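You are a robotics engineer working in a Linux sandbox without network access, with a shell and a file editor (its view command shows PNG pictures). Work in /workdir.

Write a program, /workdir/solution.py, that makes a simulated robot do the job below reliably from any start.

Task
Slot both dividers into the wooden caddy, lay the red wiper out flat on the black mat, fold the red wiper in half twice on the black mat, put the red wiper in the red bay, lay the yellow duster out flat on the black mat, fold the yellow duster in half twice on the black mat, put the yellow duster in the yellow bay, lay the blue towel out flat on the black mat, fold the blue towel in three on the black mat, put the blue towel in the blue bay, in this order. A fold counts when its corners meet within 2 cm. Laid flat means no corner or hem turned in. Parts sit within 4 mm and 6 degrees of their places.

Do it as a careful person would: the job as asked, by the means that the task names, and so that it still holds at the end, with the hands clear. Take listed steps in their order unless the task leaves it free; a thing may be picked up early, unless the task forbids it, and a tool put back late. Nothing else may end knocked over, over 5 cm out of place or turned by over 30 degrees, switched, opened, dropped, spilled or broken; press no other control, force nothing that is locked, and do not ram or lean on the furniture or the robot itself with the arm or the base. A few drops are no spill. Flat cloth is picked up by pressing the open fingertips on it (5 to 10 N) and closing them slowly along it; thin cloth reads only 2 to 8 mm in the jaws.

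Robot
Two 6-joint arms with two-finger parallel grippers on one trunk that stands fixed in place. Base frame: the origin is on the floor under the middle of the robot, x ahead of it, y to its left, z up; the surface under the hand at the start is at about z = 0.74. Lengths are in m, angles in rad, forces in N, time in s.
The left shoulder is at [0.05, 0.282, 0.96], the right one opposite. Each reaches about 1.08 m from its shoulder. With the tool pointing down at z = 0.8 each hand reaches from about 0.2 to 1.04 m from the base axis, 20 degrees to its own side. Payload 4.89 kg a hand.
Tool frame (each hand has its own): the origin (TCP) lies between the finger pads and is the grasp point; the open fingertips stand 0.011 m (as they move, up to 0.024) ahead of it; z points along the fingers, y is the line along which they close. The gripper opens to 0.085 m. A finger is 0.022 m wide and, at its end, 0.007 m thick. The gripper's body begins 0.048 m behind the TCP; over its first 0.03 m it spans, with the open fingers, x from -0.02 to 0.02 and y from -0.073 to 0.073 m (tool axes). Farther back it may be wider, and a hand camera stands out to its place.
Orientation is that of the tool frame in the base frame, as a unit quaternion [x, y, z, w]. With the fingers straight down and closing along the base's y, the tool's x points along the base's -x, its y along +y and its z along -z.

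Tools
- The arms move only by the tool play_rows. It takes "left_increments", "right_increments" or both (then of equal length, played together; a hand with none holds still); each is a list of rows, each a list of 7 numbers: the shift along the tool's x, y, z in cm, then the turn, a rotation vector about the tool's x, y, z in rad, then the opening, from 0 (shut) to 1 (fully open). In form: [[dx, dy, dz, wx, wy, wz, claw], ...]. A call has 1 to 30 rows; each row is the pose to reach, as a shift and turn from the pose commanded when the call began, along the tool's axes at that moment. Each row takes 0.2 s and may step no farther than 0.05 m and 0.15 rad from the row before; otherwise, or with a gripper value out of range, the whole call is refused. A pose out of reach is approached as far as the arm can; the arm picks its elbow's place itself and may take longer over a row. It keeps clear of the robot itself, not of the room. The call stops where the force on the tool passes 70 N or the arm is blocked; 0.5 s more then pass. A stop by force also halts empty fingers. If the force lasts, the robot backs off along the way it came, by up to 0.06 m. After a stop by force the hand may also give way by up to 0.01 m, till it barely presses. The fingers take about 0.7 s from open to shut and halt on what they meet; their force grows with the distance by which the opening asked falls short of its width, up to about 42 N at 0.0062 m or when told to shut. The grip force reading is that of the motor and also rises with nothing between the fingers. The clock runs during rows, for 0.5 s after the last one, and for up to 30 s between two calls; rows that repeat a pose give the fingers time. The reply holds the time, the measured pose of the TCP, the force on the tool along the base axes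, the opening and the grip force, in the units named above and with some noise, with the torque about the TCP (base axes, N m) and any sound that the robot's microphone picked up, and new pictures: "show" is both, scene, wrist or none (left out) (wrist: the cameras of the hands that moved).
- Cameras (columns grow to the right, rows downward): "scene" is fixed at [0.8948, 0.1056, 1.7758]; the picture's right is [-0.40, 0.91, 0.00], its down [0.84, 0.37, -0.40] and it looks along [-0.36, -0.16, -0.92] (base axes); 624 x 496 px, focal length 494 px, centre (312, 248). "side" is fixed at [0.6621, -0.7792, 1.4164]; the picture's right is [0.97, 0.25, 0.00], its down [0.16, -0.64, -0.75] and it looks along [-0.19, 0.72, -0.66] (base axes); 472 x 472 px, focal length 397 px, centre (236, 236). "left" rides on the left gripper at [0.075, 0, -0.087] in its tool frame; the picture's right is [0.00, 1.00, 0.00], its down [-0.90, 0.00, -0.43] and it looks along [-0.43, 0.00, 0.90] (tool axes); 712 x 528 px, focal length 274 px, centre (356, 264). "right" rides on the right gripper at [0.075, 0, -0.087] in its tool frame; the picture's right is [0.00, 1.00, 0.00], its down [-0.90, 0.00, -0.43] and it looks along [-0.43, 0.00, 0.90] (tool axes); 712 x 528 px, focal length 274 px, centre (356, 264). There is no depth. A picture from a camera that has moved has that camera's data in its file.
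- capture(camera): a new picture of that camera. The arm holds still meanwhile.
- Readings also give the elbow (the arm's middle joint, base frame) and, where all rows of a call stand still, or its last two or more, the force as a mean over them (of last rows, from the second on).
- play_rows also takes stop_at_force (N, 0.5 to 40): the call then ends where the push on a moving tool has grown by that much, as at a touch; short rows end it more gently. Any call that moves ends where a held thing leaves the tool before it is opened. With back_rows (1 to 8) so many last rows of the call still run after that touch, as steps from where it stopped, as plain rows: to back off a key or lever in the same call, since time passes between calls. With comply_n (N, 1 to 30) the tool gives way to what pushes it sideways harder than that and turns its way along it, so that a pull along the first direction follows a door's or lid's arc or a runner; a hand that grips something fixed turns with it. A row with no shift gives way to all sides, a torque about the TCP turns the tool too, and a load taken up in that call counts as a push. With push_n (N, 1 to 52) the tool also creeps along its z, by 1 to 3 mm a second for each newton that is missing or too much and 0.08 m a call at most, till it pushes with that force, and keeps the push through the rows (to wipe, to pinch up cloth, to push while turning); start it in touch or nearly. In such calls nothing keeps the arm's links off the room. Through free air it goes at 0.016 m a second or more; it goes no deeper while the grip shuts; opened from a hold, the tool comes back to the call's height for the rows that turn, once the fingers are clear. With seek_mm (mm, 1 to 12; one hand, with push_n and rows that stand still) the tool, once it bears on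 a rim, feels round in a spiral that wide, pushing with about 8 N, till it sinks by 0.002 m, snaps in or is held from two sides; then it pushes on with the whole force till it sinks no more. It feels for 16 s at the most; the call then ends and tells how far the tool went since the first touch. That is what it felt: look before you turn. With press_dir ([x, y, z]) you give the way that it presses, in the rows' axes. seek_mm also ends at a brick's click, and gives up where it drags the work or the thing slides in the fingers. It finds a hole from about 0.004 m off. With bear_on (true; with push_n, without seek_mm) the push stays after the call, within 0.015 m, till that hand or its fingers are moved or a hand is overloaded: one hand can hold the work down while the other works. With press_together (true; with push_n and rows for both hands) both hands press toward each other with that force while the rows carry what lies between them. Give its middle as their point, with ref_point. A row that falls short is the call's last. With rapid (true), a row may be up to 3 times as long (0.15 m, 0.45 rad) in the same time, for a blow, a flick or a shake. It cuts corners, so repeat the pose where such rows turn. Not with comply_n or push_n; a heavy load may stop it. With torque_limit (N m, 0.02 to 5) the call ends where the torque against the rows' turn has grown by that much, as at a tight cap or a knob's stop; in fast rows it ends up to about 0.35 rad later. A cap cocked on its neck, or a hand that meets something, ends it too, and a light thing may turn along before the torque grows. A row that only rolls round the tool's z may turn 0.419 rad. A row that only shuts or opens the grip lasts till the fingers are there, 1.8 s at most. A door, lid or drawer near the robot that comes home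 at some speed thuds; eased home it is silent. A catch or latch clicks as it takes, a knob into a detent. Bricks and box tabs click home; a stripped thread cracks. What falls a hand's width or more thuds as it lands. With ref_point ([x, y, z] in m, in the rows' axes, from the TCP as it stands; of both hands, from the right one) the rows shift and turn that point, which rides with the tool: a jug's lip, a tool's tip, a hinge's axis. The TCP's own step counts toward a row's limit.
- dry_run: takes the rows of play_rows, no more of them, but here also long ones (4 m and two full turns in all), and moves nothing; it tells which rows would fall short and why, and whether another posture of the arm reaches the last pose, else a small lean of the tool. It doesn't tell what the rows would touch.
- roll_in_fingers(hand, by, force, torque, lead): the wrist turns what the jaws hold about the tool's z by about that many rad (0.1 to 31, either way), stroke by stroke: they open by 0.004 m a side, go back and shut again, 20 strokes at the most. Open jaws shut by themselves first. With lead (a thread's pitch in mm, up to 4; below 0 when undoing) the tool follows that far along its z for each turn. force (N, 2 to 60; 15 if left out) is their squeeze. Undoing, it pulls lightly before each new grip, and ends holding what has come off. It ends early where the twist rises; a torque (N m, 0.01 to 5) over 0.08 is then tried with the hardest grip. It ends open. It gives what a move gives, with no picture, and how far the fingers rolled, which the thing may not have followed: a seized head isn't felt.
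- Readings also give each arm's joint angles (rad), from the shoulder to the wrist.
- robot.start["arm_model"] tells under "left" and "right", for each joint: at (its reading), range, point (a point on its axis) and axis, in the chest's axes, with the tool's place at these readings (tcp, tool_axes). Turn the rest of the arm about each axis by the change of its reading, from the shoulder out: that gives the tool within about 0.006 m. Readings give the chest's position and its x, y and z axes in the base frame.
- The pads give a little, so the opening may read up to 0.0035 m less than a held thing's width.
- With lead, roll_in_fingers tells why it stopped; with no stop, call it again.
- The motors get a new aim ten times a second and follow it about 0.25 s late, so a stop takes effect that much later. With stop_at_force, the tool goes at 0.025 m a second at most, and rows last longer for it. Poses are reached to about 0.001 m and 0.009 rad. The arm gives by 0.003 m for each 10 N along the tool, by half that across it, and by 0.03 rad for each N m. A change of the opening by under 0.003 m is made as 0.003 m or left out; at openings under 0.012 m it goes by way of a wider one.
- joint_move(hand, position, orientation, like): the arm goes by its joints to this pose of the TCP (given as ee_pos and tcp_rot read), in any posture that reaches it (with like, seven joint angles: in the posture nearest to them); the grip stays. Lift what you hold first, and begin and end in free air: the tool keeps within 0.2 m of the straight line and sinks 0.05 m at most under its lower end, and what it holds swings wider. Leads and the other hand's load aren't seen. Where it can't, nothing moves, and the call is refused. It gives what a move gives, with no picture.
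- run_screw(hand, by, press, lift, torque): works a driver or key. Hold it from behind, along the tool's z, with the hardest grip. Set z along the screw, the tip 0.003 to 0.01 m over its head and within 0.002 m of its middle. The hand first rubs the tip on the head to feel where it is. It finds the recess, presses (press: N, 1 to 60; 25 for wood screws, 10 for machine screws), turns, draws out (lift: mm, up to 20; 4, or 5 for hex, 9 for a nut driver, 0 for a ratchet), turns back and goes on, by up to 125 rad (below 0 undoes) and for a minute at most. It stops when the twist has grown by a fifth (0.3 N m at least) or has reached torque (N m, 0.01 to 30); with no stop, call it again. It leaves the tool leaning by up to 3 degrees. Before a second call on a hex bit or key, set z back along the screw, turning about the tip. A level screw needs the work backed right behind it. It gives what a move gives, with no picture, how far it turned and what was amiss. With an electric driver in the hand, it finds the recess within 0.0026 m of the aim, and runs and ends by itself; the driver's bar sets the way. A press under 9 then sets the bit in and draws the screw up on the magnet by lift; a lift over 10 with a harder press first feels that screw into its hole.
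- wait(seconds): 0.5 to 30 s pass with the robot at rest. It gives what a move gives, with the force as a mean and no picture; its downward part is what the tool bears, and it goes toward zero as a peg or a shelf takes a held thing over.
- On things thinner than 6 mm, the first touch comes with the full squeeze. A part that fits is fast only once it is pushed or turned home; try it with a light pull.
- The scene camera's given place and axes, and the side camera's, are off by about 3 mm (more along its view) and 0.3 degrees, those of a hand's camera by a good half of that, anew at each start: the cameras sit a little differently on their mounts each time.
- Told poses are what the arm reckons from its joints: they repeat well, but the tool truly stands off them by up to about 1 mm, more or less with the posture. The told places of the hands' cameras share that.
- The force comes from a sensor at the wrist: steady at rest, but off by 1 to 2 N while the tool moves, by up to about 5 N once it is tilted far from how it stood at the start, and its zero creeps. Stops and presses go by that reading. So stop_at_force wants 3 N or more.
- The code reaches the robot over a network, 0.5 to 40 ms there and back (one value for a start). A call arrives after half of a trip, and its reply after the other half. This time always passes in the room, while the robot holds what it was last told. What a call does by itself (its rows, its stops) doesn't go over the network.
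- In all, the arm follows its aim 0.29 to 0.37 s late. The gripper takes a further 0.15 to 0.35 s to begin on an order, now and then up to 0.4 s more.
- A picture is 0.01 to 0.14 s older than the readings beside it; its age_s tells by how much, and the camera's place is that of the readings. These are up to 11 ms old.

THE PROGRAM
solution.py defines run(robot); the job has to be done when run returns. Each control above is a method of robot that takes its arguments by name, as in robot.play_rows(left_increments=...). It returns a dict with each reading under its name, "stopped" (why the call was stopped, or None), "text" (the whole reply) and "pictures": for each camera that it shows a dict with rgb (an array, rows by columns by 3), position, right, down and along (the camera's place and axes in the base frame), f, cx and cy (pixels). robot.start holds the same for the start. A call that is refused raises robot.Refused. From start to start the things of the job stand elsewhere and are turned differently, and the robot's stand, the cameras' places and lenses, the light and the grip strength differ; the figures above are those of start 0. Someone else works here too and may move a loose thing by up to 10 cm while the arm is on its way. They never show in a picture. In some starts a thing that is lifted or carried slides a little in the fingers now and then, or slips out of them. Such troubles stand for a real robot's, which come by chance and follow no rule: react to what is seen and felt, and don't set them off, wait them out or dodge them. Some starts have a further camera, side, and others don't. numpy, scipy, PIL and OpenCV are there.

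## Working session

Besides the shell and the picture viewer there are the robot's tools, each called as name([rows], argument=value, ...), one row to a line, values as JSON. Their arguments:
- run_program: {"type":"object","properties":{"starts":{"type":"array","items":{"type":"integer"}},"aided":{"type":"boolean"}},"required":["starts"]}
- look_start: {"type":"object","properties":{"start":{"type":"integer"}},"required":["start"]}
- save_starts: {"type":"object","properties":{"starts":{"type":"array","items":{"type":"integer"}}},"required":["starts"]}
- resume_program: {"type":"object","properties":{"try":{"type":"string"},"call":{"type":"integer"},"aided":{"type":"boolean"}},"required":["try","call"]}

Start 0 reads:
clock: 0.0
left_ee_pos: [0.5426, 0.2492, 1.0047]
left_tcp_rot: [0.0, 1.0, 0.0, 0.0]
left_wrist_force: [0.0, 0.0, 0.0]
left_torque: [0.0, 0.0, 0.0]
left_opening: 0.0852
left_gripper_force: 0.0
left_joint angles: [0.075, 0.063, 0.0, 1.866, 1.929, 1.571, 0.075]
left_elbow: [0.0858, 0.4109, 1.3841]
right_ee_pos: [0.5321, -0.1766, 1.0282]
right_tcp_rot: [0.001, 1.0, 0.001, 0.0]
right_wrist_force: [0.0, 0.0, 0.0]
right_torque: [0.0, 0.0, 0.0]
right_opening: 0.0852
right_gripper_force: 0.1
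right_joint angles: [0.22, 0.091, 0.0, 1.773, 1.864, 1.571, 0.222]
right_elbow: [0.096, -0.4049, 1.3829]
chest position: [0.0003, -0.0002, 0.9599]
chest axes: [[1.0, 0.0, 0.0], [0.0, 1.0, 0.0], [0.0, 0.0, 1.0]]
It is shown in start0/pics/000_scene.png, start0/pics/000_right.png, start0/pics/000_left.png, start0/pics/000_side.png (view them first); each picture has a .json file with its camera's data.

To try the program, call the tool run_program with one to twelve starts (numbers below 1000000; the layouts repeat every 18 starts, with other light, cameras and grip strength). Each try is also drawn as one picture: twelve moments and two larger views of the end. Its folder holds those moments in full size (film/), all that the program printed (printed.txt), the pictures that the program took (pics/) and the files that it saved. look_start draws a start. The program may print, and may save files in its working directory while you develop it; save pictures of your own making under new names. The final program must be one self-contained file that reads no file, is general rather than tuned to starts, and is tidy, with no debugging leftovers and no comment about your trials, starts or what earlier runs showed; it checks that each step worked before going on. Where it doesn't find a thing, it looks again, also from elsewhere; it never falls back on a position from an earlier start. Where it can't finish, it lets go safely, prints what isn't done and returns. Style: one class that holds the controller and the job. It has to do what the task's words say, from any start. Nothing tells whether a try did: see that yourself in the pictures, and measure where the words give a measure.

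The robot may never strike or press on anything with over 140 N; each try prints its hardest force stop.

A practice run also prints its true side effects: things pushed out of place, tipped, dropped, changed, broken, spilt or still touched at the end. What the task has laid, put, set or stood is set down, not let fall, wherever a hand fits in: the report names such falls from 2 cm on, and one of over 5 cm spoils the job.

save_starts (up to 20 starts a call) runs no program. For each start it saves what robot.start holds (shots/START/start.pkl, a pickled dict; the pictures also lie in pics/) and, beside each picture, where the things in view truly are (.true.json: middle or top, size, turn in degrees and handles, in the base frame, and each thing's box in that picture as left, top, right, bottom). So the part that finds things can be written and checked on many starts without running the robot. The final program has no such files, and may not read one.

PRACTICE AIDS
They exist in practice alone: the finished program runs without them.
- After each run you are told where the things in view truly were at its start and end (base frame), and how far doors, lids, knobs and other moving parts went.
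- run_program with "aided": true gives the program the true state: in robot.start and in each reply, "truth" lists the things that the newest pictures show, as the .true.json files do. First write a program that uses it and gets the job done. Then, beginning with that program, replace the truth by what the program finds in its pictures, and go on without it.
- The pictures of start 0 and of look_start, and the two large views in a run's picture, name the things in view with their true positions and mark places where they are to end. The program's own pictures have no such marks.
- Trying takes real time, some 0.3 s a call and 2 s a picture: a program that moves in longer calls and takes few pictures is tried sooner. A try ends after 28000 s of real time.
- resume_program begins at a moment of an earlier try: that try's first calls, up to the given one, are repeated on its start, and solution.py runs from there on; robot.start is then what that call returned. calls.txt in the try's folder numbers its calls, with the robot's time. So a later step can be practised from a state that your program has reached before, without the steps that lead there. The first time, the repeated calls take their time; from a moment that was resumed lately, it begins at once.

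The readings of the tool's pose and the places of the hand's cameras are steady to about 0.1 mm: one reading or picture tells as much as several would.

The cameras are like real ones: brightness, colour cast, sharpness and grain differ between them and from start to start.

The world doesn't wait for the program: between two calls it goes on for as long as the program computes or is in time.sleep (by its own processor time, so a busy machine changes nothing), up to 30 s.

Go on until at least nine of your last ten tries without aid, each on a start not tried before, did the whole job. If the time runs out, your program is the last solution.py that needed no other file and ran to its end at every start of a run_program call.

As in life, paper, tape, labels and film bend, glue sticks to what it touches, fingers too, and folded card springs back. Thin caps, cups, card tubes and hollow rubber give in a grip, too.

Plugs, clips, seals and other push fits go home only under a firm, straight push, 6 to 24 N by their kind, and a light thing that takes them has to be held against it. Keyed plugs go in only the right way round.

```bash
cd /workdir && ls -laR . | head -50 && cat start0/pics/*.json && nproc && free -g && python3 -c "import cv2, scipy, numpy; print(cv2.__version__, scipy.__version__, numpy.__version__)"; python3 --version
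```

```text
.:
total 16
drwxr-xr-x  4 agent agent 4096 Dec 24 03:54 .
drwxr-xr-x 22 root  root  4096 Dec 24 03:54 ..
drwxr-xr-x  2 agent agent 4096 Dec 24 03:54 pics
drwxr-xr-x  3 agent agent 4096 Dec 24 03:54 start0

./pics:
total 8
drwxr-xr-x 2 agent agent 4096 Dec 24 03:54 .
drwxr-xr-x 4 agent agent 4096 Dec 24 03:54 ..

./start0:
total 12
drwxr-xr-x 3 agent agent 4096 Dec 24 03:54 .
drwxr-xr-x 4 agent agent 4096 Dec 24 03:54 ..
drwxr-xr-x 2 agent agent 4096 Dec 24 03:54 pics

./start0/pics:
total 1636
drwxr-xr-x 2 agent agent   4096 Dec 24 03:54 .
drwxr-xr-x 3 agent agent   4096 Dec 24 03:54 ..
-rw-r--r-- 1 agent agent    196 Jan  1  1970 000_left.json
-rw-r--r-- 1 agent agent 420201 Jan  1  1970 000_left.png
-rw-r--r-- 1 agent agent    193 Jan  1  1970 000_right.json
-rw-r--r-- 1 agent agent 466476 Jan  1  1970 000_right.png
-rw-r--r-- 1 agent agent    198 Jan  1  1970 000_scene.json
-rw-r--r-- 1 agent agent 418458 Jan  1  1970 000_scene.png
-rw-r--r-- 1 agent agent    198 Jan  1  1970 000_side.json
-rw-r--r-- 1 agent agent 336896 Jan  1  1970 000_side.png
{"position": [0.4683, 0.2491, 1.0914], "right": [-0.0004, 1.0, -0.0008], "down": [0.9023, 0.0008, 0.4311], "along": [0.4311, -0.0005, -0.9023], "f": 274.2, "cx": 356.0, "cy": 264.0, "age_s": 0.05}{"position": [0.4574, -0.1761, 1.115], "right": [0.0004, 1.0, 0.0007], "down": [0.902, -0.0007, 0.4317], "along": [0.4317, 0.0005, -0.902], "f": 274.2, "cx": 356.0, "cy": 264.0, "age_s": 0.023}{"position": [0.8948, 0.1056, 1.7758], "right": [-0.4045, 0.9145, 0.0], "down": [0.8393, 0.3712, -0.3972], "along": [-0.3632, -0.1607, -0.9177], "f": 493.9, "cx": 312.0, "cy": 248.0, "age_s": 0.035}{"position": [0.6621, -0.7792, 1.4164], "right": [0.9688, 0.2477, 0.0], "down": [0.1646, -0.6436, -0.7475], "along": [-0.1852, 0.7242,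 -0.6643], "f": 396.6, "cx": 236.0, "cy": 236.0, "age_s": 0.047}2
               total        used        free      shared  buff/cache   available
Mem:               3           0           3           0           0           3
Swap:              0           0           0
4.12.0 1.16.1 2.3.5
Python 3.13.15
```

View /workdir/start0/pics/000_scene.png

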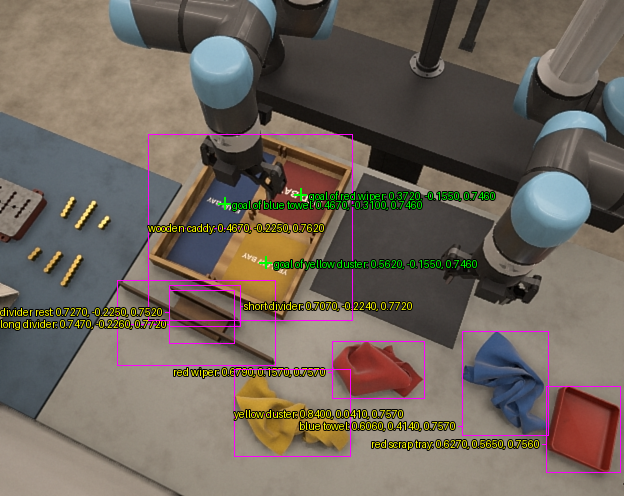

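View /workdir/start0/pics/000_right.png

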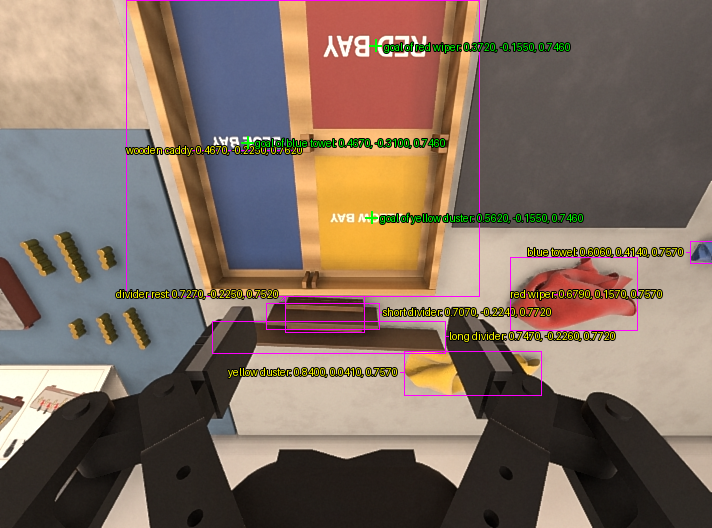

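View /workdir/start0/pics/000_left.png

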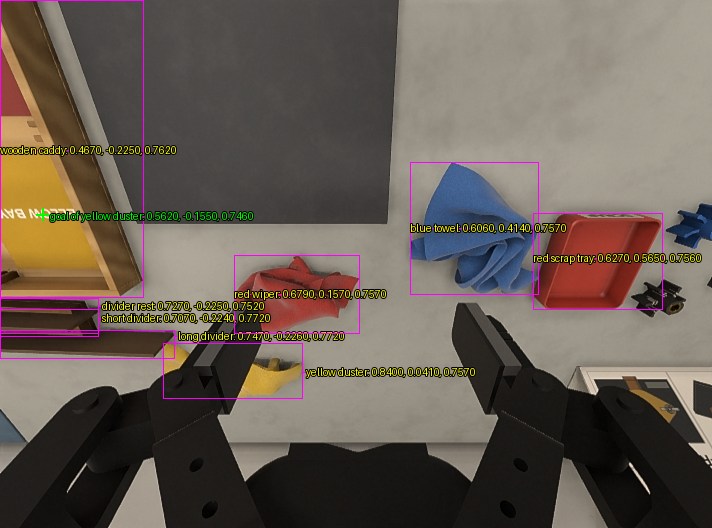

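View /workdir/start0/pics/000_side.png

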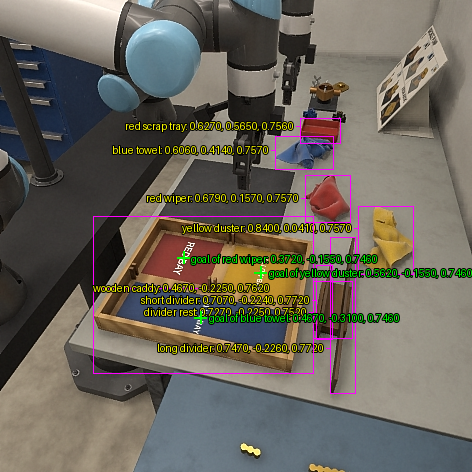

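save_starts(starts=[0,1,2,3,4,5,6,7,8,9,10,11,12,13,14,15,16,17])

```text
shots/0: start.pkl, pics/000_scene.true.json, pics/000_right.true.json, pics/000_left.true.json, pics/000_side.true.json
shots/1: start.pkl, pics/000_scene.true.json, pics/000_right.true.json, pics/000_left.true.json, pics/000_side.true.json
shots/2: start.pkl, pics/000_scene.true.json, pics/000_right.true.json, pics/000_left.true.json, pics/000_side.true.json
shots/3: start.pkl, pics/000_scene.true.json, pics/000_right.true.json, pics/000_left.true.json, pics/000_side.true.json
shots/4: start.pkl, pics/000_scene.true.json, pics/000_right.true.json, pics/000_left.true.json, pics/000_side.true.json
shots/5: start.pkl, pics/000_scene.true.json, pics/000_right.true.json, pics/000_left.true.json, pics/000_side.true.json
shots/6: start.pkl, pics/000_scene.true.json, pics/000_right.true.json, pics/000_left.true.json, pics/000_side.true.json
shots/7: start.pkl, pics/000_scene.true.json, pics/000_right.true.json, pics/000_left.true.json, pics/000_side.true.json
shots/8: start.pkl, pics/000_scene.true.json, pics/000_right.true.json, pics/000_left.true.json, pics/000_side.true.json
shots/9: start.pkl, pics/000_scene.true.json, pics/000_right.true.json, pics/000_left.true.json, pics/000_side.true.json
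shots/10: start.pkl, pics/000_scene.true.json, pics/000_right.true.json, pics/000_left.true.json, pics/000_side.true.json
shots/11: start.pkl, pics/000_scene.true.json, pics/000_right.true.json, pics/000_left.true.json, pics/000_side.true.json
shots/12: start.pkl, pics/000_scene.true.json, pics/000_right.true.json, pics/000_left.true.json, pics/000_side.true.json
shots/13: start.pkl, pics/000_scene.true.json, pics/000_right.true.json, pics/000_left.true.json, pics/000_side.true.json
shots/14: start.pkl, pics/000_scene.true.json, pics/000_right.true.json, pics/000_left.true.json, pics/000_side.true.json
shots/15: start.pkl, pics/000_scene.true.json, pics/000_right.true.json, pics/000_left.true.json, pics/000_side.true.json
shots/16: start.pkl, pics/000_scene.true.json, pics/000_right.true.json, pics/000_left.true.json, pics/000_side.true.json
shots/17: start.pkl, pics/000_scene.true.json, pics/000_right.true.json, pics/000_left.true.json, pics/000_side.true.json
```

```bash
cd /workdir && ls -R shots/0 shots/1; cat shots/0/pics/000_scene.true.json; echo; cat shots/1/pics/000_scene.true.json; python3 -c "
import pickle
d=pickle.load(open('shots/0/start.pkl','rb'))
for k,v in d.items():
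    if k=='pictures':
        for c,p in v.items(): print(c,{a:(b if a!='rgb' else b.shape) for a,b in p.items()})
    else: print(k,v)
"
```

```text
shots/0:
pics
start.pkl

shots/0/pics:
000_left.json
000_left.png
000_left.true.json
000_right.json
000_right.png
000_right.true.json
000_scene.json
000_scene.png
000_scene.true.json
000_side.json
000_side.png
000_side.true.json

shots/1:
pics
start.pkl

shots/1/pics:
000_left.json
000_left.png
000_left.true.json
000_right.json
000_right.png
000_right.true.json
000_scene.json
000_scene.png
000_scene.true.json
000_side.json
000_side.png
000_side.true.json
{"time_s": 0.0, "things": [{"name": "long divider", "centre": [0.747, -0.226, 0.772], "size": [0.372, 0.006, 0.048], "yaw": -93.0, "tilt": 0, "foot_top_z": [0.748, 0.796], "box": [117, 280, 275, 365]}, {"name": "short divider", "centre": [0.707, -0.224, 0.772], "size": [0.163, 0.006, 0.048], "yaw": -93.0, "tilt": 0, "foot_top_z": [0.748, 0.796], "box": [169, 285, 240, 326]}, {"name": "red wiper", "centre": [0.679, 0.157, 0.757], "corners": [[0.621, 0.17, 0.747], [0.666, 0.085, 0.763], [0.745, 0.12, 0.752], [0.66, 0.254, 0.741]], "top_z": 0.79, "own_corners": [[0.66, 0.254, 0.741], [0.626, 0.16, 0.741], [0.69, 0.133, 0.756], [0.663, 0.202, 0.76]], "lies_open": 0.22, "box": [332, 341, 424, 398]}, {"name": "black mat", "top": [0.412, 0.125, 0.744], "size": [0.33, 0.33], "yaw": -90.0}, {"name": "red bay", "top": [0.372, -0.155, 0.746], "size": [0.162, 0.178], "yaw": -90.0}, {"name": "yellow duster", "centre": [0.84, 0.041, 0.757], "corners": [[0.777, -0.064, 0.741], [0.849, -0.085, 0.754], [0.856, 0.148, 0.744], [0.823, 0.154, 0.744]], "top_z": 0.784, "own_corners": [[0.856, 0.148, 0.744], [0.843, 0.069, 0.741], [0.777, -0.064, 0.741], [0.908, 0.047, 0.741]], "lies_open": 0.27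, "box": [234, 369, 350, 456]}, {"name": "yellow bay", "top": [0.562, -0.155, 0.746], "size": [0.162, 0.178], "yaw": -90.0}, {"name": "blue towel", "centre": [0.606, 0.414, 0.757], "corners": [[0.5, 0.364, 0.741], [0.626, 0.324, 0.741], [0.682, 0.466, 0.743], [0.655, 0.506, 0.751]], "top_z": 0.789, "own_corners": [[0.647, 0.501, 0.741], [0.653, 0.398, 0.741], [0.601, 0.326, 0.741], [0.5, 0.364, 0.741]], "lies_open": 0.27, "box": [462, 331, 548, 435]}, {"name": "blue bay", "top": [0.467, -0.31, 0.746], "size": [0.13, 0.368], "yaw": -90.0}, {"name": "wooden caddy", "centre": [0.467, -0.225, 0.762], "size": [0.324, 0.394, 0.044], "yaw": -90.0, "tilt": 0, "foot_top_z": [0.74, 0.784], "box": [148, 134, 352, 320]}, {"name": "divider rest", "centre": [0.727, -0.225, 0.752], "size": [0.12, 0.064, 0.024], "yaw": -93.0, "tilt": 0, "foot_top_z": [0.74, 0.764], "box": [169, 290, 234, 343]}, {"name": "red scrap tray", "centre": [0.627, 0.565, 0.756], "size": [0.11, 0.13, 0.032], "yaw": -90.0, "tilt": 0, "foot_top_z": [0.74, 0.772], "box": [546, 386, 620, 472]}]}
{"time_s": 0.0, "things": [{"name": "long divider", "centre": [0.806, -0.235, 0.772], "size": [0.372, 0.006, 0.048], "yaw": -95.0, "tilt": 0, "foot_top_z": [0.748, 0.796], "box": [176, 358, 347, 377]}, {"name": "short divider", "centre": [0.766, -0.232, 0.772], "size": [0.163, 0.006, 0.048], "yaw": -95.0, "tilt": 0, "foot_top_z": [0.748, 0.796], "box": [226, 344, 301, 353]}, {"name": "red wiper", "centre": [0.73, -0.007, 0.757], "corners": [[0.682, 0.086, 0.741], [0.755, -0.106, 0.745], [0.81, -0.064, 0.741], [0.764, 0.062, 0.75]], "top_z": 0.791, "own_corners": [[0.682, 0.086, 0.741], [0.691, -0.011, 0.741], [0.792, -0.046, 0.741], [0.757, 0.059, 0.741]], "lies_open": 0.25, "box": [320, 307, 402, 369]}, {"name": "black mat",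 "top": [0.462, 0.025, 0.744], "size": [0.33, 0.33], "yaw": -90.0}, {"name": "red bay", "top": [0.422, -0.255, 0.746], "size": [0.162, 0.178], "yaw": -90.0}, {"name": "yellow duster", "centre": [0.959, 0.036, 0.754], "corners": [[0.915, 0.144, 0.744], [0.945, -0.09, 0.741], [1.017, -0.073, 0.742], [0.949, 0.148, 0.745]], "top_z": 0.786, "own_corners": [[0.949, 0.148, 0.745], [0.959, 0.052, 0.741], [0.945, -0.09, 0.741], [1.03, 0.049, 0.741]], "lies_open": 0.26, "box": [328, 415, 436, 472]}, {"name": "yellow bay", "top": [0.612, -0.255, 0.746], "size": [0.162, 0.178], "yaw": -90.0}, {"name": "blue towel", "centre": [0.72, 0.284, 0.754], "corners": [[0.595, 0.231, 0.741], [0.753, 0.187, 0.753], [0.769, 0.381, 0.741], [0.732, 0.382, 0.741]], "top_z": 0.788, "own_corners": [[0.732, 0.382, 0.741], [0.773, 0.289, 0.741], [0.73, 0.195, 0.741], [0.595, 0.231, 0.741]], "lies_open": 0.33, "box": [444, 274, 534, 360]}, {"name": "blue bay", "top": [0.517, -0.41, 0.746], "size": [0.13, 0.368], "yaw": -90.0}, {"name": "wooden caddy", "centre": [0.517, -0.325, 0.762], "size": [0.324, 0.394, 0.044], "yaw": -90.0, "tilt": 0, "foot_top_z": [0.74, 0.784], "box": [150, 159, 296, 327]}, {"name": "divider rest", "centre": [0.786, -0.234, 0.752], "size": [0.12, 0.064, 0.024], "yaw": -95.0, "tilt": 0, "foot_top_z": [0.74, 0.764], "box": [236, 341, 292, 375]}]}stopped None
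text clock: 0.0
left_ee_pos: [0.5426, 0.2492, 1.0047]
left_tcp_rot: [0.0, 1.0, 0.0, 0.0]
left_wrist_force: [0.0, 0.0, 0.0]
left_torque: [0.0, 0.0, 0.0]
left_opening: 0.0852
left_gripper_force: 0.0
left_joint angles: [0.075, 0.063, 0.0, 1.866, 1.929, 1.571, 0.075]
left_elbow: [0.0858, 0.4109, 1.3841]
right_ee_pos: [0.5321, -0.1766, 1.0282]
right_tcp_rot: [0.001, 1.0, 0.001, 0.0]
right_wrist_force: [0.0, 0.0, 0.0]
right_torque: [0.0, 0.0, 0.0]
right_opening: 0.0852
right_gripper_force: 0.1
right_joint angles: [0.22, 0.091, 0.0, 1.773, 1.864, 1.571, 0.222]
right_elbow: [0.096, -0.4049, 1.3829]
chest position: [0.0003, -0.0002, 0.9599]
chest axes: [[1.0, 0.0, 0.0], [0.0, 1.0, 0.0], [0.0, 0.0, 1.0]]
clock 0.0
left_ee_pos [0.5426, 0.2492, 1.0047]
left_tcp_rot [0.0, 1.0, 0.0, 0.0]
left_wrist_force [0.0, 0.0, 0.0]
left_torque [0.0, 0.0, 0.0]
left_opening 0.0852
left_gripper_force 0.0
left_joint angles [0.075, 0.063, 0.0, 1.866, 1.929, 1.571, 0.075]
left_elbow [0.0858, 0.4109, 1.3841]
right_ee_pos [0.5321, -0.1766, 1.0282]
right_tcp_rot [0.001, 1.0, 0.001, 0.0]
right_wrist_force [0.0, 0.0, 0.0]
right_torque [0.0, 0.0, 0.0]
right_opening 0.0852
right_gripper_force 0.1
right_joint angles [0.22, 0.091, 0.0, 1.773, 1.864, 1.571, 0.222]
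right_elbow [0.096, -0.4049, 1.3829]
chest position [0.0003, -0.0002, 0.9599]
chest axes [[1.0, 0.0, 0.0], [0.0, 1.0, 0.0], [0.0, 0.0, 1.0]]
scene {'position': array([0.8948, 0.1056, 1.7758]), 'right': array([-0.4045,  0.9145,  0.    ]), 'down': array([ 0.8393,  0.3712, -0.3972]), 'along': array([-0.3632, -0.1607, -0.9177]), 'f': 493.9, 'cx': 312.0, 'cy': 248.0, 'age_s': 0.035, 'rgb': (496, 624, 3)}
right {'position': array([ 0.4574, -0.1761,  1.115 ]), 'right': array([4.e-04, 1.e+00, 7.e-04]), 'down': array([ 9.020e-01, -7.000e-04,  4.317e-01]), 'along': array([ 4.317e-01,  5.000e-04, -9.020e-01]), 'f': 274.2, 'cx': 356.0, 'cy': 264.0, 'age_s': 0.023, 'rgb': (528, 712, 3)}
left {'position': array([0.4683, 0.2491, 1.0914]), 'right': array([-4.e-04,  1.e+00, -8.e-04]), 'down': array([9.023e-01, 8.000e-04, 4.311e-01]), 'along': array([ 4.311e-01, -5.000e-04, -9.023e-01]), 'f': 274.2, 'cx': 356.0, 'cy': 264.0, 'age_s': 0.05, 'rgb': (528, 712, 3)}
side {'position': array([ 0.6621, -0.7792,  1.4164]), 'right': array([0.9688, 0.2477, 0.    ]), 'down': array([ 0.1646, -0.6436, -0.7475]), 'along': array([-0.1852,  0.7242, -0.6643]), 'f': 396.6, 'cx': 236.0, 'cy': 236.0, 'age_s': 0.047, 'rgb': (472, 472, 3)}
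arm_model {'left': {'at': [0.07505, 0.06336, 0.0, 1.86541, 1.92876, 1.57045, 0.07505], 'range': [[-2.96706, 2.96706], [-1.65806, 1.95477], [0.0, 0.0], [0.03491, 2.86234], [-1.15192, 4.76475], [-2.96706, 2.96706], [-3.05433, 3.05433]], 'point': [[0.06, 0.42, 0.0], [0.0497, 0.2824, 0.0], [0.0497, 0.2824, 0.0], [0.0863, 0.411, 0.4241], [0.4524, 0.3835, 0.2868], [0.4429, 0.2568, 0.2868], [0.5426, 0.2493, 0.1868]], 'axis': [[0.0, 0.0, -1.0], [0.075, 0.9972, 0.0], [0.0, 0.0, 0.0], [0.075, 0.9972, 0.0], [-0.075, -0.9972, 0.0], [0.9972, -0.075, 0.0], [0.0, 0.0003, 1.0]], 'slides': [False, False, False, False, False, False, False], 'tcp': [0.5426, 0.2493, 0.0448], 'tool_axes': [[-1.0, 0.0, 0.0], [0.0, 1.0, -0.0003], [0.0, -0.0003, -1.0]]}, 'right': {'at': [0.22044, 0.09058, 0.0, 1.77308, 1.86471, 1.5701, 0.22148], 'range': [[-2.96706, 2.96706], [-1.65806, 1.95477], [0.0, 0.0], [0.03491, 2.86234], [-1.15192, 4.76475], [-2.96706, 2.96706], [-3.05433, 3.05433]], 'point': [[0.06, -0.42, 0.0], [0.0298, -0.2853, 0.0], [0.0298, -0.2853, 0.0], [0.096, -0.4048, 0.4233], [0.4622, -0.3227, 0.3101], [0.4344, -0.1987, 0.3101], [0.5321, -0.1768, 0.2102]], 'axis': [[0.0, 0.0, 1.0], [-0.2187, 0.9758, 0.0], [0.0, 0.0, 0.0], [-0.2187, 0.9758, 0.0], [0.2187, -0.9758, 0.0], [-0.9758, -0.2187, -0.001], [0.0008, 0.0009, -1.0]], 'slides': [False, False, False, False, False, False, False], 'tcp': [0.5322, -0.1767, 0.0681], 'tool_axes': [[-1.0, 0.001, -0.0008], [0.001, 1.0, 0.0009], [0.0008, 0.0009, -1.0]]}}
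```

```bash
cd /workdir && mkdir -p dev && python3 -c "
import pickle, numpy as np, cv2
for cam in ['scene']:
  for g in range(3):
    ims=[]
    for s in range(g*6,g*6+6):
        d=pickle.load(open(f'shots/{s}/start.pkl','rb'))
        im=d['pictures'][cam]['rgb'].copy()
        print(s,{c:(p['rgb'].shape,p['f']) for c,p in d['pictures'].items()}, d['pictures'][cam]['position'])
        im=cv2.resize(im,(624,496))
        cv2.putText(im,str(s),(5,25),0,0.8,(255,255,0),2)
        ims.append(im)
    cv2.imwrite(f'dev/m_{cam}{g}.png',np.vstack([np.hstack(ims[:3]),np.hstack(ims[3:])])[...,::-1])
"
```

```text
0 {'scene': ((496, 624, 3), 493.9), 'right': ((528, 712, 3), 274.2), 'left': ((528, 712, 3), 274.2), 'side': ((472, 472, 3), 396.6)} [0.8948 0.1056 1.7758]
1 {'scene': ((496, 624, 3), 450.6), 'right': ((528, 712, 3), 274.2), 'left': ((528, 712, 3), 274.2), 'side': ((472, 472, 3), 587.9)} [ 0.7487 -0.118   1.8025]
2 {'scene': ((496, 624, 3), 422.8), 'right': ((528, 712, 3), 274.2), 'left': ((528, 712, 3), 274.2), 'side': ((472, 472, 3), 456.4)} [ 0.7046 -0.0244  1.8429]
3 {'scene': ((496, 624, 3), 681.4), 'right': ((528, 712, 3), 274.2), 'left': ((528, 712, 3), 274.2), 'side': ((472, 472, 3), 417.5)} [0.8603 0.256  2.1237]
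4 {'scene': ((496, 624, 3), 480.3), 'right': ((528, 712, 3), 274.2), 'left': ((528, 712, 3), 274.2), 'side': ((472, 472, 3), 476.3)} [ 0.799  -0.2126  1.81  ]
5 {'scene': ((496, 624, 3), 460.6), 'right': ((528, 712, 3), 274.2), 'left': ((528, 712, 3), 274.2), 'side': ((472, 472, 3), 648.4)} [0.8174 0.1493 1.8024]
6 {'scene': ((496, 624, 3), 497.0), 'right': ((528, 712, 3), 274.2), 'left': ((528, 712, 3), 274.2), 'side': ((472, 472, 3), 648.4)} [0.3706 0.0943 1.7972]
7 {'scene': ((496, 624, 3), 488.4), 'right': ((528, 712, 3), 274.2), 'left': ((528, 712, 3), 274.2), 'side': ((472, 472, 3), 577.4)} [ 0.2689 -0.1072  1.7837]
8 {'scene': ((496, 624, 3), 502.0), 'right': ((528, 712, 3), 274.2), 'left': ((528, 712, 3), 274.2), 'side': ((472, 472, 3), 473.5)} [ 0.9418 -0.1674  1.8781]
9 {'scene': ((496, 624, 3), 473.4), 'right': ((528, 712, 3), 274.2), 'left': ((528, 712, 3), 274.2), 'side': ((472, 472, 3), 596.4)} [0.7352 0.1229 1.8681]
10 {'scene': ((496, 624, 3), 462.1), 'right': ((528, 712, 3), 274.2), 'left': ((528, 712, 3), 274.2), 'side': ((472, 472, 3), 367.6)} [ 0.7187 -0.0227  1.8313]
11 {'scene': ((496, 624, 3), 425.2), 'right': ((528, 712, 3), 274.2), 'left': ((528, 712, 3), 274.2), 'side': ((472, 472, 3), 441.2)} [ 0.6577 -0.1069  1.8282]
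12 {'scene': ((496, 624, 3), 492.2), 'right': ((528, 712, 3), 274.2), 'left': ((528, 712, 3), 274.2), 'side': ((472, 472, 3), 449.2)} [ 0.7698 -0.1963  1.8533]
13 {'scene': ((496, 624, 3), 468.8), 'right': ((528, 712, 3), 274.2), 'left': ((528, 712, 3), 274.2), 'side': ((472, 472, 3), 392.2)} [0.6177 0.2762 1.8085]
14 {'scene': ((496, 624, 3), 454.1), 'right': ((528, 712, 3), 274.2), 'left': ((528, 712, 3), 274.2), 'side': ((472, 472, 3), 472.5)} [0.6568 0.0646 1.8348]
15 {'scene': ((496, 624, 3), 454.4), 'right': ((528, 712, 3), 274.2), 'left': ((528, 712, 3), 274.2), 'side': ((472, 472, 3), 373.0)} [ 0.7709 -0.0617  1.8065]
16 {'scene': ((496, 624, 3), 504.2), 'right': ((528, 712, 3), 274.2), 'left': ((528, 712, 3), 274.2), 'side': ((472, 472, 3), 393.0)} [0.7172 0.088  1.8409]
17 {'scene': ((496, 624, 3), 432.1), 'right': ((528, 712, 3), 274.2), 'left': ((528, 712, 3), 274.2), 'side': ((472, 472, 3), 551.7)} [0.6487 0.4053 1.7999]
```

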